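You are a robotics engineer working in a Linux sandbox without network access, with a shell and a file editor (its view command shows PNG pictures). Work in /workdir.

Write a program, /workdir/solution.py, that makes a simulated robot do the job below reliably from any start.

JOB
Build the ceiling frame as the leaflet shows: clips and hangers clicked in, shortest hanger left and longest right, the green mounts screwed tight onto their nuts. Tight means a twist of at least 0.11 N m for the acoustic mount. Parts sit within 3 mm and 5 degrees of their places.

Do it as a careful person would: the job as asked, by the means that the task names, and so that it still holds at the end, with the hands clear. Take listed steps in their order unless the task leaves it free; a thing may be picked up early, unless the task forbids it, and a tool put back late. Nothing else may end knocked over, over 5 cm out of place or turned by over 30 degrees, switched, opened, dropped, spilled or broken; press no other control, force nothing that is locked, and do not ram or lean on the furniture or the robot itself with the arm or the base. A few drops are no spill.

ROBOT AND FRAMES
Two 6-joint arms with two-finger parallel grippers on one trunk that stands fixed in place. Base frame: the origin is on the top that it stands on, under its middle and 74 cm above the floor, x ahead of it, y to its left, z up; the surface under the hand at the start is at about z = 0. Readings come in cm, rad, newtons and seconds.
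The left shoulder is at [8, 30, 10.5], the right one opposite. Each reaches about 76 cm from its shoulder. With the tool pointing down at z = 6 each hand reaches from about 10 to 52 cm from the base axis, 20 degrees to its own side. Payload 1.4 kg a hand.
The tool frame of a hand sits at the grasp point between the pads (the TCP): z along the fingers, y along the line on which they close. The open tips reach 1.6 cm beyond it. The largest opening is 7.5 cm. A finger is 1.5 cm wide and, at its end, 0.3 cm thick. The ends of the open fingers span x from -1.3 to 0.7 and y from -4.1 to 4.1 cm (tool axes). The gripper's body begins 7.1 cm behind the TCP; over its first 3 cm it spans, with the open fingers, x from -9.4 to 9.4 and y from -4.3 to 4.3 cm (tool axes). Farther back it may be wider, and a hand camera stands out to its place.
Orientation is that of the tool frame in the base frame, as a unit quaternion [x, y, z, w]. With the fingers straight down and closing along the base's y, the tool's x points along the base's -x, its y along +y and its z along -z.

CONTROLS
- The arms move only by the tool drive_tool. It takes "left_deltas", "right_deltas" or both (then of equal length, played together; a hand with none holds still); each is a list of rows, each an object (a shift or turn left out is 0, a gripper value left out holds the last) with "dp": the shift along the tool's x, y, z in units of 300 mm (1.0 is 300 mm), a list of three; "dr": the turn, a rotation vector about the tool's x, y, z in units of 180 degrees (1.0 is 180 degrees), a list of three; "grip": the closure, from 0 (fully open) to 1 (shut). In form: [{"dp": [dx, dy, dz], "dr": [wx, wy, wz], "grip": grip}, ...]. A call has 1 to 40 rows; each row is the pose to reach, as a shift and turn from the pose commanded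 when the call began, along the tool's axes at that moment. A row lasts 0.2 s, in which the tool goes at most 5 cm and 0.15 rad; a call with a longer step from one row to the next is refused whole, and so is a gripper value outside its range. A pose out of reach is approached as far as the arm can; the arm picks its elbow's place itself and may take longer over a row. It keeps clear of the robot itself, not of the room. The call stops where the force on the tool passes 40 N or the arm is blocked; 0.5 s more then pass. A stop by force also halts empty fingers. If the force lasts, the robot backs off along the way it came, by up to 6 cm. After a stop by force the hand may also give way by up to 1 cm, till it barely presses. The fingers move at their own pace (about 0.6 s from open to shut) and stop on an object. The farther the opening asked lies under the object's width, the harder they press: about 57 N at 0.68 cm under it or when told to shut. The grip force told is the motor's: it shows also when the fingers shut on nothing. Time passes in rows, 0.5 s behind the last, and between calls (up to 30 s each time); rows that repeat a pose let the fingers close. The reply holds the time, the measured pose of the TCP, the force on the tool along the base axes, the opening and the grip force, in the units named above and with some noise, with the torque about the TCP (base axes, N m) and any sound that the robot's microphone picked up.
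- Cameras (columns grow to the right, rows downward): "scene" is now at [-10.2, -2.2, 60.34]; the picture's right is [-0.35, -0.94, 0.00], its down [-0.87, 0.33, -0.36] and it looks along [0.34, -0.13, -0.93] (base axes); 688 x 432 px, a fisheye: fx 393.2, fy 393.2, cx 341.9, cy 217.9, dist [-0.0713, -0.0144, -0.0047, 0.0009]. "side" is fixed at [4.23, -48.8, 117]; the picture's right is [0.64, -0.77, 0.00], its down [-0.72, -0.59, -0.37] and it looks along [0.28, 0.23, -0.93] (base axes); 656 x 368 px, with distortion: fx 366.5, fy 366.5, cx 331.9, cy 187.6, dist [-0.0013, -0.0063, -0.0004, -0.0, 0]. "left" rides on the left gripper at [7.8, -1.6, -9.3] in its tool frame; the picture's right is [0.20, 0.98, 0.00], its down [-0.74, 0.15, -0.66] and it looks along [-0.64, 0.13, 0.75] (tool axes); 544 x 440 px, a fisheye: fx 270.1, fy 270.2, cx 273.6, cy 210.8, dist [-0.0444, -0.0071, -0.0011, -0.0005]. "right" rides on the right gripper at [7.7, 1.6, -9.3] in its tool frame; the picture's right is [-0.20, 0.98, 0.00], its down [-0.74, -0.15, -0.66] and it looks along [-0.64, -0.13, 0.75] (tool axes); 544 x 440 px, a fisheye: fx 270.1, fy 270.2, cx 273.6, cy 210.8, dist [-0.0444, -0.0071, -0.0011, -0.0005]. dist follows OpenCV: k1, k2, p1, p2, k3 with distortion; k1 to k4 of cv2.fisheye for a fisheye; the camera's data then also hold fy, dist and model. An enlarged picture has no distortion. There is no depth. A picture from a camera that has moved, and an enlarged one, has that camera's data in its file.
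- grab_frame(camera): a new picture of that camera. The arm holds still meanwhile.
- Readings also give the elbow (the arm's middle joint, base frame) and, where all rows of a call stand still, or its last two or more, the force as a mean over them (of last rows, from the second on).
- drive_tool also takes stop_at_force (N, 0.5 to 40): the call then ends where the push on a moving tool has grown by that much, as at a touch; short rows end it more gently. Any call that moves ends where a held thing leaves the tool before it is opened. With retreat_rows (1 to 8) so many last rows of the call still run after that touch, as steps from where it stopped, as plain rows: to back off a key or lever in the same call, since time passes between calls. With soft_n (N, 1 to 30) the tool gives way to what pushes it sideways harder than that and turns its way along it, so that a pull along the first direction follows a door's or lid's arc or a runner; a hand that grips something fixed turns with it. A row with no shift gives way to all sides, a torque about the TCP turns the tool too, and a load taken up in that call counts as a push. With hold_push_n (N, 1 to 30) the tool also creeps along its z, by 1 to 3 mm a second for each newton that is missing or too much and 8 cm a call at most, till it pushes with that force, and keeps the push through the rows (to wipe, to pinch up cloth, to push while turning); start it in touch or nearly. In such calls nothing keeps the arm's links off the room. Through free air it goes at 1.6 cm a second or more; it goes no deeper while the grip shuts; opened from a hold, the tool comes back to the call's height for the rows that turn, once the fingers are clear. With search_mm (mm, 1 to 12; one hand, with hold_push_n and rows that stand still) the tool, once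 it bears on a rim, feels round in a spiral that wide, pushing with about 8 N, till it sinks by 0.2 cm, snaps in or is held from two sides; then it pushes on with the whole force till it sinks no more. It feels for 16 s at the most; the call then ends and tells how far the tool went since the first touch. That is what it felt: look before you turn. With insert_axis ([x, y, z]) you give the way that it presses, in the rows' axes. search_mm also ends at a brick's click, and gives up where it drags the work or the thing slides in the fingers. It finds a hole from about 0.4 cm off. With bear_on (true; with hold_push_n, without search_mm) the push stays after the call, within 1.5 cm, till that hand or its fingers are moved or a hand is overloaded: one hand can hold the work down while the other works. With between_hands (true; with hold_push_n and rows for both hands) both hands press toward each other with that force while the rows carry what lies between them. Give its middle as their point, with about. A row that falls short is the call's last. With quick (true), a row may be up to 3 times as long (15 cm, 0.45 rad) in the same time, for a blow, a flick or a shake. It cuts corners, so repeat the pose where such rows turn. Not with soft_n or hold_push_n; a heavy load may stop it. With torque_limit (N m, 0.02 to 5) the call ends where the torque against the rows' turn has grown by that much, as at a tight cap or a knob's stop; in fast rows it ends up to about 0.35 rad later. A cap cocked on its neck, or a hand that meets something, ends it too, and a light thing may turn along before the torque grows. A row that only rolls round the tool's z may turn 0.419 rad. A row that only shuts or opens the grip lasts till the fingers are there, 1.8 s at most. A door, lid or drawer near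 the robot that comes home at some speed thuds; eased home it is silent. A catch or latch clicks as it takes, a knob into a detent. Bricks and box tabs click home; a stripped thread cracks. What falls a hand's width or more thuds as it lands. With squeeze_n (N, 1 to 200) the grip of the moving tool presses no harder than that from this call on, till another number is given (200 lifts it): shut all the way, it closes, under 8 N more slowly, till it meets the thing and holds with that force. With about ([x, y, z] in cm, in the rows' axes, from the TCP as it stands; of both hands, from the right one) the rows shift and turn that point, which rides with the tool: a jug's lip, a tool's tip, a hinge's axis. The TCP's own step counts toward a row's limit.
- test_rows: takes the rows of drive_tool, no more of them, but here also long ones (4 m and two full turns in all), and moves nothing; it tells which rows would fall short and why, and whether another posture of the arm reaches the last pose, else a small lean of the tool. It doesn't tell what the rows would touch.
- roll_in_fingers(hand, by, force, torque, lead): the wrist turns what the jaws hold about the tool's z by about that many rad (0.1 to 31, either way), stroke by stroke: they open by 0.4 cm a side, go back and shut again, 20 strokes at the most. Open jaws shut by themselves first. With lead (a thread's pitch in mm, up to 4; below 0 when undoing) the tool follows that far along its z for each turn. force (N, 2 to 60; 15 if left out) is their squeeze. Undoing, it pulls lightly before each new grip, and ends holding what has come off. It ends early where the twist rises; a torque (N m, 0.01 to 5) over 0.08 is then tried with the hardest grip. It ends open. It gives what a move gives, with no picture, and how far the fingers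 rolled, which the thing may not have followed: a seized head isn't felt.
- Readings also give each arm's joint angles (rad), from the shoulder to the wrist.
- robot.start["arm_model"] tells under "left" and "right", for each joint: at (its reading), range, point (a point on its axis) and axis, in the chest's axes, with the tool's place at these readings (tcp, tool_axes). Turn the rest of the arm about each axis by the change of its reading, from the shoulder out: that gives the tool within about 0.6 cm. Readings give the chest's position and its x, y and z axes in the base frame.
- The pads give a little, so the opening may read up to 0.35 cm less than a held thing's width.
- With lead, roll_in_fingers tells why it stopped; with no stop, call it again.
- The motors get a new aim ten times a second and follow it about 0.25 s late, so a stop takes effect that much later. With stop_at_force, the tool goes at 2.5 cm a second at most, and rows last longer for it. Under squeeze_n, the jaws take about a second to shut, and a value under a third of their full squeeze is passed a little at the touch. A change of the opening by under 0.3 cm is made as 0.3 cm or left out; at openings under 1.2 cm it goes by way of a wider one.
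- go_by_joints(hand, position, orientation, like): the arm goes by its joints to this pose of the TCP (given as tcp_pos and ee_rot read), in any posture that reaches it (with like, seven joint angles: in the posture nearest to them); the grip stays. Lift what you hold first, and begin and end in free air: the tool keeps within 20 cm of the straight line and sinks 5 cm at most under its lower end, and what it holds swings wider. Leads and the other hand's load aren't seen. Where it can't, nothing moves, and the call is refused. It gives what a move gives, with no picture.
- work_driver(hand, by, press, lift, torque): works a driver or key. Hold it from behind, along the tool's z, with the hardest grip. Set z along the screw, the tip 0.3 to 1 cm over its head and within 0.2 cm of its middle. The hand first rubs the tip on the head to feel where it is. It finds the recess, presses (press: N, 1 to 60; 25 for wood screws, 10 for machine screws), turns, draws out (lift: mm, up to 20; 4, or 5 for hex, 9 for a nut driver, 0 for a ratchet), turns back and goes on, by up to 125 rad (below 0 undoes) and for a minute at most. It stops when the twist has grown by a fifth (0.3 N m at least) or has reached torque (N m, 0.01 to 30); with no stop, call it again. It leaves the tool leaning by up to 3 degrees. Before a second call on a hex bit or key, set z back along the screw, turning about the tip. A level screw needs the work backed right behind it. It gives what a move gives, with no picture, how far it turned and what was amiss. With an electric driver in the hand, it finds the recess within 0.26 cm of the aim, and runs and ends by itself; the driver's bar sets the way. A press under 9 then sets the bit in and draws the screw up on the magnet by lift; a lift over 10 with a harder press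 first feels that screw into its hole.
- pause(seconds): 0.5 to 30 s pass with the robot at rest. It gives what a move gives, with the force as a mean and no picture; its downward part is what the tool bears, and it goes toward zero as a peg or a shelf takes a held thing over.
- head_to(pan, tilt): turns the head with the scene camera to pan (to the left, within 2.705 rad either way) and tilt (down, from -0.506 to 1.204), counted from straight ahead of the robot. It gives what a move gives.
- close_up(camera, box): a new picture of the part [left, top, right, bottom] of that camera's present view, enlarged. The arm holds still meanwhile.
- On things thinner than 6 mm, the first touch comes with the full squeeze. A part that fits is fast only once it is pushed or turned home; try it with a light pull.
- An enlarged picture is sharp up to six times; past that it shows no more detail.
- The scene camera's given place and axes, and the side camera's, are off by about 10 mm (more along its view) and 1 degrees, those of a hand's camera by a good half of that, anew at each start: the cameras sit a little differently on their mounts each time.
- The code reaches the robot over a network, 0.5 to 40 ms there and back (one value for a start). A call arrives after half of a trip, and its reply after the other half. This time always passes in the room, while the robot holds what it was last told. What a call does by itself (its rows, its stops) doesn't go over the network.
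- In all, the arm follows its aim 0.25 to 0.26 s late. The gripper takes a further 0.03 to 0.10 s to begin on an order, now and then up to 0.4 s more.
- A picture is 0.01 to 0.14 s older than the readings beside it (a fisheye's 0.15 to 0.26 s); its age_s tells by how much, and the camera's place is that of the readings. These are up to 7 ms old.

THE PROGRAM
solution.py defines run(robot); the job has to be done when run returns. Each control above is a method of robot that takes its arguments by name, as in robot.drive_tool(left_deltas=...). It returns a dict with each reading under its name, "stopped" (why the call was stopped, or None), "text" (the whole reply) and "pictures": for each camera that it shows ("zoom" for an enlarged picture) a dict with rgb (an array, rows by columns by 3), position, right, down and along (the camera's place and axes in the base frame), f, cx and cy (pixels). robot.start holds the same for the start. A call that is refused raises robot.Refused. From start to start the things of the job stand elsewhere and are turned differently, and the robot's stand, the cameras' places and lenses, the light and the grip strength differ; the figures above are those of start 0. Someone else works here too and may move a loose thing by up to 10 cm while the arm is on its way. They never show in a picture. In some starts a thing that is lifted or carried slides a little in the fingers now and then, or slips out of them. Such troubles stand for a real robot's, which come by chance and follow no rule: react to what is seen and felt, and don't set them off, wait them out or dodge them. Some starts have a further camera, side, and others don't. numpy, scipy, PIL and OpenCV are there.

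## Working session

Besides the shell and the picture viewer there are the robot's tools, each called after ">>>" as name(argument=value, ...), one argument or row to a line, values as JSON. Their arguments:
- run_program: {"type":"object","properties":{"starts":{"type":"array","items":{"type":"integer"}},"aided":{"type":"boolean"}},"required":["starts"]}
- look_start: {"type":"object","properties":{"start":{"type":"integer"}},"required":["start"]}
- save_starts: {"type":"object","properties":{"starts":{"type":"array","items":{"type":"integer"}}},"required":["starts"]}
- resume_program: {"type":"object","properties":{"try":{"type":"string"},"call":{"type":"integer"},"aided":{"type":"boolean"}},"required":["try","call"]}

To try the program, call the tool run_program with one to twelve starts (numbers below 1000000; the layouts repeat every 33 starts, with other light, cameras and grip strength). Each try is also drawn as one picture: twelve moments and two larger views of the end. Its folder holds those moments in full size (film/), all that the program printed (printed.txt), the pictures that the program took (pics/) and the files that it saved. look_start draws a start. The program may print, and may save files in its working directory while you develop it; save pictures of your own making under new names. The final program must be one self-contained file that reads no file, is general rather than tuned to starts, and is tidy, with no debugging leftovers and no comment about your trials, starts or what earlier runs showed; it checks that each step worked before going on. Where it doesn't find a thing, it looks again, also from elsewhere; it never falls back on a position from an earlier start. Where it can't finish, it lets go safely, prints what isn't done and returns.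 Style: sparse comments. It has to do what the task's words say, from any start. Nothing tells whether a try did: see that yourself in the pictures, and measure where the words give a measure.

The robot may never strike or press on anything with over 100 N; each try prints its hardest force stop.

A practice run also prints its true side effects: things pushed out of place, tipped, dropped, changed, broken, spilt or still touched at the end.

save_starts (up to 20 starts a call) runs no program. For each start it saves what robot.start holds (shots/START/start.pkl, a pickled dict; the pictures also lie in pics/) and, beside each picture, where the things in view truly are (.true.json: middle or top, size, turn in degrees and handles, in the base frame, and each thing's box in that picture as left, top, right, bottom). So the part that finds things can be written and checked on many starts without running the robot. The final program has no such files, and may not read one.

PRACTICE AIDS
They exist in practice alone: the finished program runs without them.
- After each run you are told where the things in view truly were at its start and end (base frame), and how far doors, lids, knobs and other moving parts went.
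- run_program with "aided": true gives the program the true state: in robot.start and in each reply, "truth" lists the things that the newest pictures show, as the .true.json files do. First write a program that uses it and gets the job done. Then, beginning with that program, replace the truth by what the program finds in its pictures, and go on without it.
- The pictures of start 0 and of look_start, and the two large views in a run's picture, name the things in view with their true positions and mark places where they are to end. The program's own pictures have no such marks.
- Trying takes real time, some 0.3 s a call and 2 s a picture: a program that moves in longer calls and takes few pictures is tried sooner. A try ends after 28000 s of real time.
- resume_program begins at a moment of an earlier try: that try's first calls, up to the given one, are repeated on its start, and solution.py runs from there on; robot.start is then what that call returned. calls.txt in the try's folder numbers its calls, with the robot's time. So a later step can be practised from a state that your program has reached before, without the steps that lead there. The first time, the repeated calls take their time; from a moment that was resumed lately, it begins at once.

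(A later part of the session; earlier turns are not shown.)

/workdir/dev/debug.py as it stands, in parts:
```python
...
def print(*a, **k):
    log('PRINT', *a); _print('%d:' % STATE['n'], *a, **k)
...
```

>>> run_program(
  starts=[330,331,333,336,338,341,344,347,350,353,356,359],
  aided=false,
)

```text
start 330: the program ran to its end; ended at 1781 s after 1085 calls; force stops 0; side effects: none; picture: runs/052_start330/film.png
truly, at the start (base frame, cm): long channel middle [33.3, -37.6, 0.9], turned 177.0 degrees; long channel middle [24.8, -46.5, 0.9], turned -3.0 degrees; short channel middle [30.0, 5.6, 0.9], turned -5.0 degrees; short channel middle [33.1, 14.6, 0.9], turned -3.0 degrees; short channel middle [25.9, 25.4, 0.9], turned -2.0 degrees; saddle clip middle [15.7, -60.3, 1.6], turned -174.0 degrees; saddle clip middle [24.7, -71.5, 1.6], turned -103.0 degrees; saddle clip middle [30.1, -55.8, 1.6], turned -113.0 degrees; saddle clip middle [32.9, -70.3, 1.6], turned 54.0 degrees; saddle clip middle [51.2, -61.1, 1.6], turned 5.0 degrees; saddle clip middle [55.6, -70.0, 1.6], turned -142.0 degrees; short hanger middle [33.0, 35.4, 1.3], turned 150.0 degrees; medium hanger middle [51.3, 27.1, 1.3], turned 9.0 degrees; long hanger middle [20.1, 35.8, 1.0], turned 151.0 degrees; acoustic mount middle [55.7, 8.6, 1.5], turned -62.0 degrees; acoustic mount middle [48.6, 10.0, 1.5], turned -17.0 degrees
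truly, at the end (base frame, cm): long channel middle [43.2, -17.0, 2.1], turned -90.0 degrees; long channel middle [28.8, -17.0, 2.1], turned 90.0 degrees; short channel middle [36.0, -27.5, 3.9], turned 0.0 degrees; short channel middle [36.0, -6.5, 3.9], turned 0.0 degrees; short channel middle [36.0, -17.0, 3.9], turned 180.0 degrees; saddle clip middle [28.8, -27.5, 3.5], turned -89.0 degrees; saddle clip middle [43.2, -27.5, 3.5], turned -90.0 degrees; saddle clip middle [28.8, -17.0, 3.5], turned -90.0 degrees; saddle clip middle [28.8, -6.5, 3.5], turned 90.0 degrees; saddle clip middle [43.2, -17.0, 3.5], turned 90.0 degrees; saddle clip middle [43.1, -6.5, 3.5], turned -90.0 degrees; short hanger middle [36.0, -6.5, 7.0], turned 0.0 degrees; medium hanger middle [36.0, -17.0, 8.0], turned 0.0 degrees; long hanger middle [36.0, -27.5, 9.0], turned 0.0 degrees; acoustic mount middle [36.0, -6.5, 11.0], turned -88.0 degrees; acoustic mount middle [36.0, -17.0, 13.0], turned -41.0 degrees
Setback: the right hand has met something
Setback: the clip does not go in
The ceiling frame is built.

start 331: the program ran to its end; ended at 2041 s after 1252 calls; force stops 0; side effects: none; picture: runs/052_start331/film.png
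truly, at the start (base frame, cm): long channel middle [34.2, -10.5, 0.9], turned 1.0 degrees; long channel middle [41.4, -18.5, 0.9], turned -1.0 degrees; short channel middle [33.6, 36.3, 0.9], turned -170.0 degrees; short channel middle [33.0, 44.5, 0.9], turned 0.0 degrees; short channel middle [34.4, 52.5, 0.9], turned 1.0 degrees; saddle clip middle [18.7, -22.0, 1.6], turned -61.0 degrees; saddle clip middle [20.5, -32.0, 1.6], turned 116.0 degrees; saddle clip middle [36.3, -28.9, 1.6], turned -138.0 degrees; saddle clip middle [38.1, -40.7, 1.6], turned 128.0 degrees; saddle clip middle [47.3, -30.7, 1.6], turned -58.0 degrees; saddle clip middle [55.9, -36.6, 1.6], turned -77.0 degrees; short hanger middle [25.0, 62.0, 1.3], turned -46.0 degrees; medium hanger middle [43.0, 65.0, 1.3], turned 128.0 degrees; long hanger middle [13.9, 63.4, 1.0], turned 32.0 degrees; acoustic mount middle [49.8, 34.4, 1.5], turned -90.0 degrees; acoustic mount middle [54.6, 46.3, 1.5], turned -110.0 degrees
truly, at the end (base frame, cm): long channel middle [43.2, 13.0, 2.1], turned -90.0 degrees; long channel middle [28.8, 13.0, 2.1], turned 90.0 degrees; short channel middle [36.0, 23.5, 3.9], turned 180.0 degrees; short channel middle [36.0, 13.0, 3.9], turned 0.0 degrees; short channel middle [36.0, 2.5, 3.9], turned 0.0 degrees; saddle clip middle [43.2, 13.0, 3.5], turned -89.0 degrees; saddle clip middle [43.2, 23.5, 3.5], turned -90.0 degrees; saddle clip middle [28.8, 2.5, 3.5], turned -90.0 degrees; saddle clip middle [28.8, 23.5, 3.5], turned -90.0 degrees; saddle clip middle [43.2, 2.5, 3.5], turned -89.0 degrees; saddle clip middle [28.8, 13.0, 3.5], turned -90.0 degrees; short hanger middle [36.0, 23.5, 7.0], turned 180.0 degrees; medium hanger middle [36.0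, 13.0, 8.0], turned 179.0 degrees; long hanger middle [36.0, 2.5, 9.0], turned 179.0 degrees; acoustic mount middle [36.0, 23.5, 11.0], turned -109.0 degrees; acoustic mount middle [36.0, 13.0, 13.0], turned -163.0 degrees
Setback: the clip does not go in
Setback: the clip does not go in
Setback: the clip is gone
Setback: the clip does not go in
The ceiling frame is built.

start 333: the program ran to its end; ended at 2189 s after 1321 calls; force stops 0; side effects: none; picture: runs/052_start333/film.png
truly, at the start (base frame, cm): long channel middle [32.7, -33.3, 0.9], turned 0.0 degrees; long channel middle [37.6, -42.4, 0.9], turned -6.0 degrees; short channel middle [34.5, 11.0, 0.9], turned 0.0 degrees; short channel middle [35.4, 19.8, 0.9], turned 0.0 degrees; short channel middle [41.1, 29.4, 0.9], turned -4.0 degrees; saddle clip middle [11.4, -44.7, 1.6], turned -70.0 degrees; saddle clip middle [10.2, -56.9, 1.6], turned -9.0 degrees; saddle clip middle [32.4, -53.2, 1.6], turned -117.0 degrees; saddle clip middle [16.2, -68.0, 1.6], turned -65.0 degrees; saddle clip middle [49.4, -51.2, 1.6], turned -105.0 degrees; saddle clip middle [44.7, -59.3, 1.6], turned -58.0 degrees; short hanger middle [32.7, 38.8, 1.3], turned -8.0 degrees; medium hanger middle [50.1, 38.4, 1.3], turned -7.0 degrees; long hanger middle [19.6, 35.3, 1.0], turned 24.0 degrees; acoustic mount middle [51.1, 15.1, 1.5], turned 4.0 degrees; acoustic mount middle [51.0, 22.1, 1.5], turned -98.0 degrees
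truly, at the end (base frame, cm): long channel middle [28.9, -12.0, 2.1], turned 90.0 degrees; long channel middle [43.2, -12.0, 2.1], turned 90.0 degrees; short channel middle [36.0, -22.5, 3.9], turned 0.0 degrees; short channel middle [36.0, -1.5, 3.9], turned 0.0 degrees; short channel middle [36.0, -12.0, 3.9], turned 0.0 degrees; saddle clip middle [43.2, -12.0, 3.5], turned -90.0 degrees; saddle clip middle [28.9, -22.5, 3.5], turned 90.0 degrees; saddle clip middle [28.9, -12.0, 3.5], turned -90.0 degrees; saddle clip middle [28.9, -1.5, 3.5], turned 90.0 degrees; saddle clip middle [43.2, -22.5, 3.5], turned -89.0 degrees; saddle clip middle [43.2, -1.5, 3.5], turned 90.0 degrees; short hanger middle [36.0, -1.5, 7.0], turned 0.0 degrees; medium hanger middle [36.0, -12.0, 8.0], turned 0.0 degrees; long hanger middle [36.0, -22.5, 9.0], turned 0.0 degrees; acoustic mount middle [36.0, -1.5, 11.0], turned -14.0 degrees; acoustic mount middle [36.0, -12.0, 13.0], turned 124.0 degrees
Setback: the clip is gone
Setback: the short hanger is gone
Setback: the short hanger is gone
Setback: the mount is gone
The ceiling frame is built.

start 336: the program ran to its end; ended at 1899 s after 1164 calls; force stops 0; side effects: none; picture: runs/052_start336/film.png
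truly, at the start (base frame, cm): long channel middle [36.0, -39.8, 0.9], turned 4.0 degrees; long channel middle [52.8, -48.9, 0.9], turned -178.0 degrees; short channel middle [23.7, 39.7, 0.9], turned 6.0 degrees; short channel middle [32.7, 10.6, 0.9], turned -24.0 degrees; short channel middle [33.7, 23.4, 0.9], turned -2.0 degrees; saddle clip middle [14.4, -47.9, 1.6], turned -172.0 degrees; saddle clip middle [12.8, -66.9, 1.6], turned -48.0 degrees; saddle clip middle [37.4, -58.2, 1.6], turned -120.0 degrees; saddle clip middle [32.8, -72.8, 1.6], turned -20.0 degrees; saddle clip middle [55.2, -59.0, 1.6], turned 23.0 degrees; saddle clip middle [28.2, -58.6, 1.6], turned -116.0 degrees; short hanger middle [24.4, 32.2, 3.8], turned 13.0 degrees; medium hanger middle [45.5, 34.3, 1.3], turned -124.0 degrees; long hanger middle [12.6, 17.9, 1.0], turned -161.0 degrees; acoustic mount middle [53.3, 4.8, 1.5], turned -84.0 degrees; acoustic mount middle [60.3, 14.0, 1.5], turned 105.0 degrees
truly, at the end (base frame, cm): long channel middle [28.8, -17.0, 2.1], turned 90.0 degrees; long channel middle [43.2, -17.0, 2.1], turned -90.0 degrees; short channel middle [36.0, -17.0, 3.9], turned 0.0 degrees; short channel middle [36.0, -6.5, 3.9], turned 0.0 degrees; short channel middle [36.0, -27.5, 3.9], turned 180.0 degrees; saddle clip middle [28.8, -27.5, 3.5], turned -90.0 degrees; saddle clip middle [28.8, -6.5, 3.5], turned 90.0 degrees; saddle clip middle [43.2, -27.5, 3.5], turned -90.0 degrees; saddle clip middle [43.2, -17.0, 3.5], turned 90.0 degrees; saddle clip middle [43.2, -6.5, 3.5], turned 91.0 degrees; saddle clip middle [28.8, -17.0, 3.5], turned -90.0 degrees; short hanger middle [36.0, -6.5, 7.0], turned 179.0 degrees; medium hanger middle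 [36.0, -17.0, 8.0], turned 0.0 degrees; long hanger middle [36.0, -27.5, 9.0], turned 0.0 degrees; acoustic mount middle [36.0, -6.5, 11.0], turned -64.0 degrees; acoustic mount middle [36.0, -17.0, 13.0], turned 23.0 degrees
Setback: the fingers do not get to the mount
The ceiling frame is built.

start 338: the program ran to its end; ended at 1970 s after 1233 calls; force stops 0; side effects: none; picture: runs/052_start338/film.png
truly, at the start (base frame, cm): long channel middle [33.1, -0.8, 0.9], turned -2.0 degrees; long channel middle [25.0, -8.6, 0.9], turned 178.0 degrees; short channel middle [29.9, 46.7, 0.9], turned 3.0 degrees; short channel middle [33.0, 54.5, 0.9], turned 0.0 degrees; short channel middle [35.6, 62.3, 0.9], turned 0.0 degrees; saddle clip middle [3.7, -12.0, 1.6], turned 140.0 degrees; saddle clip middle [23.5, -21.1, 1.6], turned 131.0 degrees; saddle clip middle [34.6, -22.7, 1.6], turned -13.0 degrees; saddle clip middle [23.2, -32.6, 1.6], turned 111.0 degrees; saddle clip middle [46.2, -11.0, 1.6], turned -27.0 degrees; saddle clip middle [45.6, -27.9, 1.6], turned -44.0 degrees; short hanger middle [34.3, 78.4, 1.3], turned -147.0 degrees; medium hanger middle [50.5, 69.6, 1.3], turned -11.0 degrees; long hanger middle [15.3, 75.2, 1.0], turned -23.0 degrees; acoustic mount middle [46.9, 46.3, 1.5], turned -7.0 degrees; acoustic mount middle [62.5, 50.8, 1.5], turned 33.0 degrees
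truly, at the end (base frame, cm): long channel middle [28.8, 23.0, 2.1], turned -90.0 degrees; long channel middle [43.2, 23.0, 2.1], turned 90.0 degrees; short channel middle [36.0, 33.5, 3.9], turned 0.0 degrees; short channel middle [36.0, 23.0, 3.9], turned 0.0 degrees; short channel middle [36.0, 12.5, 3.9], turned 0.0 degrees; saddle clip middle [43.2, 12.5, 3.5], turned -90.0 degrees; saddle clip middle [43.2, 33.5, 3.5], turned -90.0 degrees; saddle clip middle [28.8, 33.5, 3.5], turned -91.0 degrees; saddle clip middle [28.8, 12.5, 3.5], turned -91.0 degrees; saddle clip middle [28.8, 23.0, 3.5], turned -90.0 degrees; saddle clip middle [43.2, 23.0, 3.5], turned 90.0 degrees; short hanger middle [36.0, 33.5, 7.0], turned 0.0 degrees; medium hanger middle [36.0, 23.0, 8.0], turned 0.0 degrees; long hanger middle [36.0, 12.5, 9.0], turned 179.0 degrees; acoustic mount middle [36.0, 33.5, 11.0], turned -14.0 degrees; acoustic mount middle [36.0, 23.0, 13.0], turned 18.0 degrees
Setback: the clip does not go in
Setback: the clip does not go in
Setback: the clip does not go in
The ceiling frame is built.

start 341: the program ran to its end; ended at 1435 s after 998 calls; force stops 0; side effects: none; picture: runs/052_start341/film.png
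truly, at the start (base frame, cm): long channel middle [27.4, -24.9, 0.9], turned -6.0 degrees; long channel middle [35.5, -35.9, 0.9], turned 2.0 degrees; short channel middle [34.3, 21.2, 0.9], turned 9.0 degrees; short channel middle [29.7, 29.8, 0.9], turned 2.0 degrees; short channel middle [28.6, 37.1, 0.9], turned 0.0 degrees; saddle clip middle [14.4, -45.7, 1.6], turned -60.0 degrees; saddle clip middle [4.9, -48.1, 1.6], turned 102.0 degrees; saddle clip middle [32.1, -45.5, 1.6], turned -31.0 degrees; saddle clip middle [29.0, -54.7, 1.6], turned -84.0 degrees; saddle clip middle [42.0, -44.6, 1.6], turned 87.0 degrees; saddle clip middle [37.3, -55.7, 1.6], turned -22.0 degrees; short hanger middle [30.4, 48.4, 1.3], turned 153.0 degrees; medium hanger middle [41.0, 46.5, 1.3], turned -171.0 degrees; long hanger middle [14.4, 47.1, 1.0], turned 21.0 degrees; acoustic mount middle [49.7, 23.9, 1.5], turned 87.0 degrees; acoustic mount middle [59.4, 29.3, 1.5], turned -120.0 degrees
truly, at the end (base frame, cm): long channel middle [23.8, -2.1, 2.1], turned 90.0 degrees; long channel middle [38.1, -2.0, 2.1], turned 90.0 degrees; short channel middle [31.0, -12.5, 3.9], turned 0.0 degrees; short channel middle [31.0, -2.0, 3.9], turned 0.0 degrees; short channel middle [31.0, 8.5, 3.9], turned 0.0 degrees; saddle clip middle [38.1, 8.5, 3.5], turned -90.0 degrees; saddle clip middle [23.8, 8.4, 3.5], turned 90.0 degrees; saddle clip middle [23.8, -12.6, 3.5], turned -90.0 degrees; saddle clip middle [23.8, -2.1, 3.5], turned -90.0 degrees; saddle clip middle [38.1, -12.5, 3.5], turned 90.0 degrees; saddle clip middle [38.1, -2.0, 3.5], turned 90.0 degrees; short hanger middle [31.0, 8.5, 7.0], turned 180.0 degrees; medium hanger middle [31.0, -2.0, 8.0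], turned 180.0 degrees; long hanger middle [31.0, -12.5, 9.0], turned 180.0 degrees; acoustic mount middle [32.8, -18.0, 2.9], turned -159.0 degrees; acoustic mount middle [59.4, 29.3, 1.5], turned -120.0 degrees
Setback: the short channel does not go in
Setback: the clip is gone
Setback: the clip is gone
Setback: the mount is not seen on its rod
Setback: the mount is not seen on its rod
Setback: the mount is not seen on its rod
Setback: the mount is not seen on its rod
Setback: the mount is not seen on its rod
Setback: the mount is not seen on its rod
Setback: the mount is not seen on its rod
Setback: the mount is not seen on its rod
Setback: the mount is not seen on its rod
Setback: the mount is not seen on its rod
Setback: the mount is not seen on its rod
Setback: the mount is not seen on its rod
Setback: the mount is not seen on its rod
Setback: the mount is not seen on its rod
Setback: the mount is not seen on its rod
Setback: the mount is not seen on its rod
Setback: the mount is not seen on its rod
Setback: the mount is not seen on its rod
Setback: the mount is not seen on its rod
Setback: the mount is not seen on its rod
Setback: the mount is not seen on its rod
Setback: the mount is not seen on its rod
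Setback: the mount is not seen on its rod
Setback: the mount is not seen on its rod
Setback: the mount is not seen on its rod
Setback: the mount is not seen on its rod
Setback: the mount is not seen on its rod
Setback: the mount is not seen on its rod
Setback: the mount is not seen on its rod
Setback: the mount is not seen on its rod
Setback: the mount is not seen on its rod
Setback: the mount is not seen on its rod
Setback: the mount is not seen on its rod
Setback: the mount is not seen on its rod
Not done: mount, mount, mount

start 344: the program ran to its end; ended at 1954 s after 1168 calls; force stops 0; side effects: none; picture: runs/052_start344/film.png
truly, at the start (base frame, cm): long channel middle [31.4, -30.5, 0.9], turned 4.0 degrees; long channel middle [47.7, -38.7, 0.9], turned 177.0 degrees; short channel middle [16.2, 14.5, 0.9], turned -175.0 degrees; short channel middle [34.5, 22.4, 0.9], turned 0.0 degrees; short channel middle [28.3, 30.8, 0.9], turned 3.0 degrees; saddle clip middle [18.2, -47.8, 1.6], turned -111.0 degrees; saddle clip middle [26.4, -52.0, 1.6], turned 93.0 degrees; saddle clip middle [26.3, -42.9, 1.6], turned -3.0 degrees; saddle clip middle [28.3, -63.3, 1.6], turned -11.0 degrees; saddle clip middle [55.0, -50.9, 1.6], turned 103.0 degrees; saddle clip middle [41.0, -61.8, 1.6], turned 8.0 degrees; short hanger middle [35.8, 39.8, 1.3], turned 88.0 degrees; medium hanger middle [33.6, 48.9, 1.3], turned 153.0 degrees; long hanger middle [17.4, 42.6, 1.0], turned -124.0 degrees; acoustic mount middle [50.0, 16.2, 1.5], turned -94.0 degrees; acoustic mount middle [56.9, 19.8, 1.5], turned -29.0 degrees
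truly, at the end (base frame, cm): long channel middle [43.2, -7.0, 2.1], turned -90.0 degrees; long channel middle [28.9, -7.0, 2.1], turned -90.0 degrees; short channel middle [36.0, -17.5, 3.9], turned 180.0 degrees; short channel middle [36.0, 3.5, 3.9], turned 0.0 degrees; short channel middle [36.0, -7.0, 3.9], turned 0.0 degrees; saddle clip middle [28.9, -7.0, 3.5], turned -90.0 degrees; saddle clip middle [43.2, -17.5, 3.5], turned 91.0 degrees; saddle clip middle [28.9, -17.5, 3.5], turned 90.0 degrees; saddle clip middle [28.9, 3.5, 3.5], turned 90.0 degrees; saddle clip middle [43.2, -7.0, 3.5], turned 90.0 degrees; saddle clip middle [43.3, 3.5, 3.5], turned -90.0 degrees; short hanger middle [36.0, 3.5, 7.0], turned 180.0 degrees; medium hanger middle [36.0, -7.0, 8.0], turned -1.0 degrees; long hanger middle [36.0, -17.5, 9.0], turned -1.0 degrees; acoustic mount middle [36.0, 3.5, 11.0], turned -135.0 degrees; acoustic mount middle [36.0, -7.0, 13.0], turned -150.0 degrees
Setback: the long channel does not go in
Setback: the long channel does not go in
Setback: the clip does not go in
The ceiling frame is built.

start 347: the program ran to its end; ended at 1914 s after 1163 calls; force stops 0; side effects: none; picture: runs/052_start347/film.png
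truly, at the start (base frame, cm): long channel middle [29.0, -10.1, 0.9], turned 0.0 degrees; long channel middle [25.5, -17.9, 0.9], turned 3.0 degrees; short channel middle [28.6, 34.7, 0.9], turned 4.0 degrees; short channel middle [34.5, 43.5, 0.9], turned -4.0 degrees; short channel middle [26.7, 54.5, 0.9], turned -171.0 degrees; saddle clip middle [24.4, -34.9, 1.6], turned 131.0 degrees; saddle clip middle [30.0, -44.1, 1.6], turned 114.0 degrees; saddle clip middle [30.6, -25.3, 1.6], turned -92.0 degrees; saddle clip middle [37.7, -36.3, 1.6], turned -92.0 degrees; saddle clip middle [42.8, -25.9, 1.6], turned -77.0 degrees; saddle clip middle [48.5, -34.6, 1.6], turned 8.0 degrees; short hanger middle [32.2, 65.4, 1.3], turned 28.0 degrees; medium hanger middle [52.3, 53.2, 1.3], turned -132.0 degrees; long hanger middle [17.5, 65.6, 1.0], turned 152.0 degrees; acoustic mount middle [51.7, 43.0, 1.5], turned -155.0 degrees; acoustic mount middle [64.0, 47.9, 1.5], turned -125.0 degrees
truly, at the end (base frame, cm): long channel middle [43.2, 13.0, 2.1], turned 90.0 degrees; long channel middle [28.8, 13.0, 2.1], turned 90.0 degrees; short channel middle [36.1, 23.5, 3.9], turned 0.0 degrees; short channel middle [36.0, 13.0, 3.9], turned 0.0 degrees; short channel middle [36.0, 2.5, 3.9], turned 180.0 degrees; saddle clip middle [28.8, 13.0, 3.5], turned -90.0 degrees; saddle clip middle [43.2, 2.5, 3.5], turned 91.0 degrees; saddle clip middle [28.8, 2.5, 3.5], turned -90.0 degrees; saddle clip middle [43.2, 13.0, 3.5], turned 89.0 degrees; saddle clip middle [43.2, 23.5, 3.5], turned 89.0 degrees; saddle clip middle [28.9, 23.5, 3.5], turned -90.0 degrees; short hanger middle [36.1, 23.5, 7.0], turned 0.0 degrees; medium hanger middle [36.0, 13.0,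 8.0], turned 180.0 degrees; long hanger middle [36.0, 2.5, 9.0], turned -180.0 degrees; acoustic mount middle [36.1, 23.5, 11.0], turned -169.0 degrees; acoustic mount middle [36.0, 13.0, 13.0], turned -159.0 degrees
Setback: the left hand has met something
The ceiling frame is built.

start 350: the program ran to its end; ended at 1803 s after 1070 calls; force stops 0; side effects: none; picture: runs/052_start350/film.png
truly, at the start (base frame, cm): long channel middle [34.1, -48.3, 0.9], turned 1.0 degrees; long channel middle [47.0, -58.8, 0.9], turned 0.0 degrees; short channel middle [30.6, -3.7, 0.9], turned -5.0 degrees; short channel middle [33.4, 5.2, 0.9], turned -3.0 degrees; short channel middle [33.0, 12.5, 0.9], turned -1.0 degrees; saddle clip middle [14.3, -64.1, 1.6], turned -9.0 degrees; saddle clip middle [19.0, -76.2, 1.6], turned -6.0 degrees; saddle clip middle [22.8, -68.5, 1.6], turned -145.0 degrees; saddle clip middle [36.9, -75.9, 1.6], turned 160.0 degrees; saddle clip middle [39.4, -67.2, 1.6], turned -114.0 degrees; saddle clip middle [54.0, -77.4, 1.6], turned -96.0 degrees; short hanger middle [31.5, 22.6, 1.3], turned -85.0 degrees; medium hanger middle [43.5, 20.7, 1.3], turned -126.0 degrees; long hanger middle [12.5, 11.5, 1.0], turned -85.0 degrees; acoustic mount middle [52.4, -1.8, 1.5], turned -94.0 degrees; acoustic mount middle [52.3, 15.5, 1.5], turned -25.0 degrees
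truly, at the end (base frame, cm): long channel middle [28.8, -27.0, 2.1], turned 90.0 degrees; long channel middle [43.2, -27.0, 2.1], turned -90.0 degrees; short channel middle [36.0, -27.0, 3.9], turned 0.0 degrees; short channel middle [36.0, -37.5, 3.9], turned 0.0 degrees; short channel middle [36.0, -16.5, 3.9], turned 0.0 degrees; saddle clip middle [28.8, -27.0, 3.5], turned 90.0 degrees; saddle clip middle [28.8, -16.5, 3.5], turned 90.0 degrees; saddle clip middle [28.8, -37.5, 3.5], turned -90.0 degrees; saddle clip middle [43.2, -37.5, 3.5], turned 90.0 degrees; saddle clip middle [43.2, -27.0, 3.5], turned -90.0 degrees; saddle clip middle [43.2, -16.5, 3.5], turned 90.0 degrees; short hanger middle [36.0, -16.5, 7.0], turned 0.0 degrees; medium hanger middle [36.0, -27.0, 8.0], turned 0.0 degrees; long hanger middle [36.0, -37.5, 9.0], turned 0.0 degrees; acoustic mount middle [36.0, -16.5, 11.0], turned -94.0 degrees; acoustic mount middle [36.0, -27.0, 13.0], turned -112.0 degrees
Setback: the long channel does not go in
Setback: the clip is gone
Setback: the clip is gone
The ceiling frame is built.

start 353: the program ran to its end; ended at 1862 s after 1152 calls; force stops 0; side effects: none; picture: runs/052_start353/film.png
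truly, at the start (base frame, cm): long channel middle [31.9, -40.0, 0.9], turned 2.0 degrees; long channel middle [44.7, -49.3, 0.9], turned -175.0 degrees; short channel middle [29.8, 7.4, 0.9], turned -2.0 degrees; short channel middle [35.0, 15.2, 0.9], turned 4.0 degrees; short channel middle [33.0, 22.5, 0.9], turned -1.0 degrees; saddle clip middle [12.1, -57.5, 1.6], turned -60.0 degrees; saddle clip middle [18.2, -68.2, 1.6], turned 141.0 degrees; saddle clip middle [20.2, -53.4, 1.6], turned -97.0 degrees; saddle clip middle [44.4, -69.0, 1.6], turned -16.0 degrees; saddle clip middle [39.4, -59.7, 1.6], turned -93.0 degrees; saddle clip middle [28.4, -65.5, 1.6], turned -2.0 degrees; short hanger middle [35.1, 36.8, 1.3], turned 45.0 degrees; medium hanger middle [55.0, 24.1, 1.3], turned 102.0 degrees; long hanger middle [20.0, 31.6, 1.0], turned -162.0 degrees; acoustic mount middle [45.9, 6.5, 1.5], turned -99.0 degrees; acoustic mount middle [59.9, 13.0, 1.5], turned 87.0 degrees
truly, at the end (base frame, cm): long channel middle [28.8, -17.0, 2.1], turned 90.0 degrees; long channel middle [43.2, -17.0, 2.1], turned -90.0 degrees; short channel middle [36.0, -27.5, 3.9], turned 0.0 degrees; short channel middle [36.0, -6.5, 3.9], turned 0.0 degrees; short channel middle [36.1, -17.0, 3.9], turned 0.0 degrees; saddle clip middle [28.8, -27.5, 3.5], turned 90.0 degrees; saddle clip middle [28.8, -6.5, 3.5], turned -90.0 degrees; saddle clip middle [28.8, -17.0, 3.5], turned -91.0 degrees; saddle clip middle [43.1, -6.5, 3.5], turned -89.0 degrees; saddle clip middle [43.2, -17.0, 3.5], turned -90.0 degrees; saddle clip middle [43.2, -27.5, 3.5], turned 89.0 degrees; short hanger middle [36.0, -6.5, 7.0], turned -1.0 degrees; medium hanger middle [36.1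, -17.0, 8.0], turned 0.0 degrees; long hanger middle [36.0, -27.5, 9.0], turned 0.0 degrees; acoustic mount middle [36.0, -6.5, 11.0], turned 162.0 degrees; acoustic mount middle [36.1, -17.0, 13.0], turned 83.0 degrees
Setback: the clip does not go in
Setback: the clip does not go in
The ceiling frame is built.

start 356: the program ran to its end; ended at 2045 s after 1223 calls; force stops 0; side effects: none; picture: runs/052_start356/film.png
truly, at the start (base frame, cm): long channel middle [34.5, -30.8, 0.9], turned 5.0 degrees; long channel middle [36.7, -39.6, 0.9], turned 2.0 degrees; short channel middle [25.1, 17.1, 0.9], turned 3.0 degrees; short channel middle [33.0, 25.3, 0.9], turned -2.0 degrees; short channel middle [24.3, 33.2, 0.9], turned 177.0 degrees; saddle clip middle [13.2, -45.3, 1.6], turned -5.0 degrees; saddle clip middle [9.7, -54.6, 1.6], turned -104.0 degrees; saddle clip middle [32.5, -47.5, 1.6], turned -90.0 degrees; saddle clip middle [21.5, -49.2, 1.6], turned 1.0 degrees; saddle clip middle [38.3, -47.7, 1.6], turned 92.0 degrees; saddle clip middle [31.3, -56.9, 1.6], turned 126.0 degrees; short hanger middle [21.1, 48.5, 1.3], turned 151.0 degrees; medium hanger middle [46.9, 44.3, 1.3], turned -176.0 degrees; long hanger middle [14.0, 41.1, 1.0], turned 179.0 degrees; acoustic mount middle [43.3, 15.9, 1.5], turned 82.0 degrees; acoustic mount middle [59.1, 21.7, 1.5], turned -119.0 degrees
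truly, at the end (base frame, cm): long channel middle [43.3, -7.0, 2.1], turned 90.0 degrees; long channel middle [28.8, -7.0, 2.1], turned 90.0 degrees; short channel middle [36.0, -7.0, 3.9], turned 0.0 degrees; short channel middle [36.0, 3.5, 3.9], turned 0.0 degrees; short channel middle [36.0, -17.5, 3.9], turned 0.0 degrees; saddle clip middle [43.3, 3.5, 3.5], turned -91.0 degrees; saddle clip middle [28.8, -17.5, 3.5], turned -90.0 degrees; saddle clip middle [43.3, -17.5, 3.5], turned -91.0 degrees; saddle clip middle [28.8, -7.0, 3.5], turned 90.0 degrees; saddle clip middle [28.9, 3.5, 3.5], turned 90.0 degrees; saddle clip middle [43.3, -7.0, 3.5], turned 89.0 degrees; short hanger middle [36.0, 3.5, 7.0], turned 179.0 degrees; medium hanger middle [36.0, -7.0, 8.0], turned 0.0 degrees; long hanger middle [36.0, -17.5, 9.0], turned 0.0 degrees; acoustic mount middle [36.0, 3.5, 11.0], turned 71.0 degrees; acoustic mount middle [36.0, -7.0, 13.0], turned 112.0 degrees
Setback: the long channel does not go in
Setback: the short channel does not go in
Setback: the medium hanger is gone
Setback: the mount does not go in
Setback: the mount does not go in
The ceiling frame is built.

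start 359: the program ran to its end; ended at 1947 s after 1167 calls; force stops 0; side effects: none; picture: runs/052_start359/film.png
truly, at the start (base frame, cm): long channel middle [31.5, -15.5, 0.9], turned 0.0 degrees; long channel middle [40.9, -23.4, 0.9], turned 0.0 degrees; short channel middle [25.1, 31.5, 0.9], turned 4.0 degrees; short channel middle [24.8, 40.7, 0.9], turned 0.0 degrees; short channel middle [28.0, 47.5, 0.9], turned -1.0 degrees; saddle clip middle [20.0, -26.2, 1.6], turned 93.0 degrees; saddle clip middle [18.8, -43.2, 1.6], turned 95.0 degrees; saddle clip middle [31.3, -34.9, 1.6], turned -13.0 degrees; saddle clip middle [25.5, -46.4, 1.6], turned -73.0 degrees; saddle clip middle [44.3, -34.7, 1.6], turned 122.0 degrees; saddle clip middle [40.5, -47.0, 1.6], turned 7.0 degrees; short hanger middle [33.4, 62.2, 1.3], turned 27.0 degrees; medium hanger middle [46.6, 45.9, 1.3], turned 133.0 degrees; long hanger middle [3.7, 54.9, 1.0], turned -94.0 degrees; acoustic mount middle [53.6, 35.9, 1.5], turned 88.0 degrees; acoustic mount middle [60.7, 37.6, 1.5], turned -28.0 degrees
truly, at the end (base frame, cm): long channel middle [23.8, 8.0, 2.1], turned 90.0 degrees; long channel middle [38.2, 8.0, 2.1], turned 90.0 degrees; short channel middle [31.0, -2.5, 3.9], turned 0.0 degrees; short channel middle [31.0, 18.5, 3.9], turned 0.0 degrees; short channel middle [31.0, 8.0, 3.9], turned 0.0 degrees; saddle clip middle [38.2, 8.0, 3.5], turned 90.0 degrees; saddle clip middle [23.8, 8.0, 3.5], turned 91.0 degrees; saddle clip middle [38.2, 18.5, 3.5], turned 89.0 degrees; saddle clip middle [23.8, -2.5, 3.5], turned -90.0 degrees; saddle clip middle [38.2, -2.5, 3.5], turned 91.0 degrees; saddle clip middle [23.8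, 18.5, 3.5], turned 90.0 degrees; short hanger middle [31.0, 18.5, 7.0], turned 179.0 degrees; medium hanger middle [31.0, 8.0, 8.0], turned -180.0 degrees; long hanger middle [31.0, -2.5, 9.0], turned -180.0 degrees; acoustic mount middle [31.0, 18.5, 11.0], turned 60.0 degrees; acoustic mount middle [31.0, 8.0, 13.0], turned -85.0 degrees
Setback: the clip does not go in
Setback: the clip does not go in
Setback: the mount does not go in
The ceiling frame is built.
```

```bash
cd /workdir; ls runs/052_start341 | head; ls runs/052_start341/pics | tail -50 | tr '\n' ' '; echo; wc -l runs/052_start341/calls.txt; sed -n 880,935p runs/052_start341/calls.txt | cut -c1-220
```

```text
calls.txt
film
film.png
pics
printed.txt
solution.py
877_zoom.json 877_zoom.png 880_zoom.json 880_zoom.png 898_zoom.json 898_zoom.png 900_zoom.json 900_zoom.png 902_zoom.json 902_zoom.png 906_zoom.json 906_zoom.png 909_zoom.json 909_zoom.png 926_zoom.json 926_zoom.png 928_zoom.json 928_zoom.png 932_zoom.json 932_zoom.png 934_zoom.json 934_zoom.png 938_zoom.json 938_zoom.png 942_zoom.json 942_zoom.png 958_zoom.json 958_zoom.png 960_zoom.json 960_zoom.png 962_zoom.json 962_zoom.png 966_zoom.json 966_zoom.png 968_zoom.json 968_zoom.png 972_zoom.json 972_zoom.png 977_zoom.json 977_zoom.png 990_zoom.json 990_zoom.png 992_zoom.json 992_zoom.png 994_zoom.json 994_zoom.png 996_zoom.json 996_zoom.png 998_zoom.json 998_zoom.png 
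998 runs/052_start341/calls.txt
880 1246.6 s close_up
881 1248.2 s drive_tool
882 1249.1 s drive_tool
883 1250.1 s drive_tool
884 1250.1 s close_up
885 1252.8 s drive_tool
886 1253.8 s drive_tool
887 1254.7 s drive_tool
888 1255.6 s drive_tool
889 1256.5 s drive_tool
890 1257.5 s drive_tool
891 1258.4 s drive_tool
892 1259.9 s drive_tool
893 1261.4 s drive_tool
894 1263.0 s drive_tool
895 1265.7 s drive_tool
896 1266.6 s drive_tool
897 1268.3 s drive_tool
898 1271.6 s drive_tool
899 1272.9 s head_to
900 1272.9 s close_up
901 1276.5 s drive_tool
902 1276.5 s close_up
903 1278.4 s drive_tool
904 1278.5 s close_up
905 1280.2 s drive_tool
906 1281.9 s drive_tool
907 1283.6 s drive_tool
908 1283.6 s close_up
909 1288.0 s drive_tool
910 1288.0 s close_up
911 1289.9 s drive_tool
912 1290.8 s drive_tool
913 1291.7 s drive_tool
914 1291.8 s close_up
915 1293.2 s drive_tool
916 1294.1 s drive_tool
917 1295.0 s drive_tool
918 1296.0 s drive_tool
919 1296.0 s close_up
920 1297.6 s drive_tool
921 1298.5 s drive_tool
922 1299.5 s drive_tool
923 1300.4 s drive_tool
924 1301.3 s drive_tool
925 1302.2 s drive_tool
926 1310.2 s drive_tool
927 1311.4 s drive_tool
928 1313.1 s drive_tool
929 1318.4 s drive_tool
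930 1324.2 s drive_tool
931 1324.2 s close_up
932 1327.4 s drive_tool
933 1327.4 s close_up
934 1330.6 s drive_tool
935 1330.7 s close_up
```

```bash
cd /workdir && python3 -c "
import cv2,numpy as np,glob
fs=sorted(glob.glob('runs/052_start341/pics/*_zoom.png'),key=lambda f:int(f.split('/')[-1].split('_')[0]))
print(len(fs),[f.split('/')[-1][:-9] for f in fs[-30:]])
ims=[]
for n in (898,900,902,906,909,926,928,932):
    im=cv2.resize(cv2.imread('runs/052_start341/pics/%d_zoom.png'%n),(380,380)); cv2.putText(im,str(n),(5,20),0,.7,(0,0,255),2); ims.append(im)
cv2.imwrite('out/m.png',np.vstack([np.hstack(ims[:4]),np.hstack(ims[4:])]))"; head -c 600 runs/052_start341/pics/909_zoom.json
```

```text
294 ['998', '1000', '1002', '1004', '1006', '1008', '1010', '1012', '1014', '1016', '1019', '1021', '1023', '1025', '1027', '1029', '1031', '1033', '1035', '1037', '1039', '1041', '1043', '1045', '1047', '1049', '1051', '1053', '1055', '1057']
{"position": [24.38, -22.74, 7.26], "right": [0.9293, 0.3128, -0.1966], "down": [0.0797, 0.3501, 0.9334], "along": [0.3609, -0.8829, 0.3004], "f": 424.2, "cx": 236.0, "cy": 355.1, "age_s": 0.219}
```

View /workdir/out/m.png

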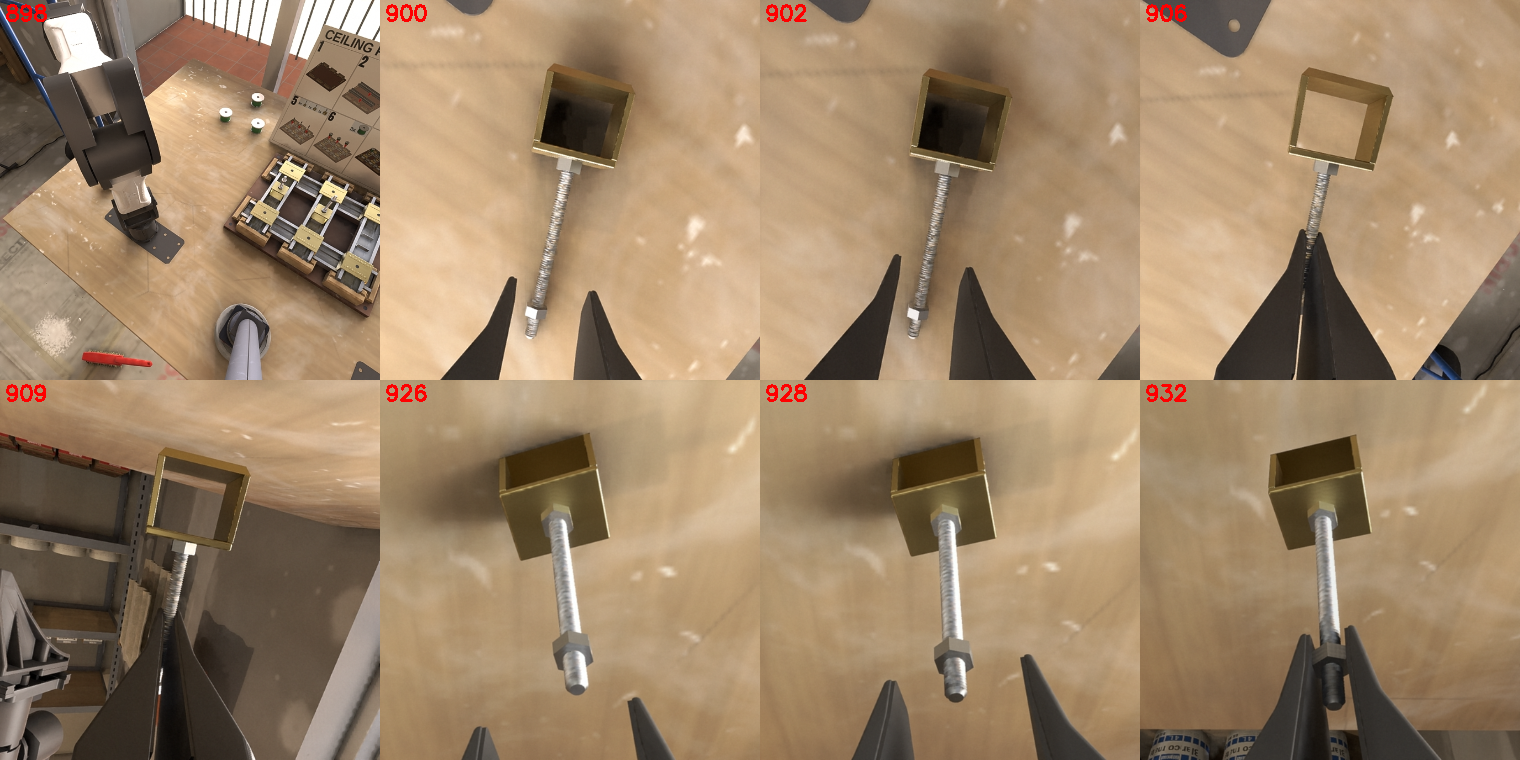

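```bash
cd /workdir && python3 -c "
import cv2,numpy as np,glob
ims=[]
for n in (960,962,966,968,972,977,990,992):
    im=cv2.resize(cv2.imread('runs/052_start341/pics/%d_zoom.png'%n),(380,380)); cv2.putText(im,str(n),(5,20),0,.7,(0,0,255),2); ims.append(im)
cv2.imwrite('out/m.png',np.vstack([np.hstack(ims[:4]),np.hstack(ims[4:])]))"; sed -n 900,935p runs/052_start341/calls.txt | tr '\n' ';' | sed 's/drive_tool/d/g'
```

```text
900 1272.9 s close_up;901 1276.5 s d;902 1276.5 s close_up;903 1278.4 s d;904 1278.5 s close_up;905 1280.2 s d;906 1281.9 s d;907 1283.6 s d;908 1283.6 s close_up;909 1288.0 s d;910 1288.0 s close_up;911 1289.9 s d;912 1290.8 s d;913 1291.7 s d;914 1291.8 s close_up;915 1293.2 s d;916 1294.1 s d;917 1295.0 s d;918 1296.0 s d;919 1296.0 s close_up;920 1297.6 s d;921 1298.5 s d;922 1299.5 s d;923 1300.4 s d;924 1301.3 s d;925 1302.2 s d;926 1310.2 s d;927 1311.4 s d;928 1313.1 s d;929 1318.4 s d;930 1324.2 s d;931 1324.2 s close_up;932 1327.4 s d;933 1327.4 s close_up;934 1330.6 s d;935 1330.7 s close_up;
```

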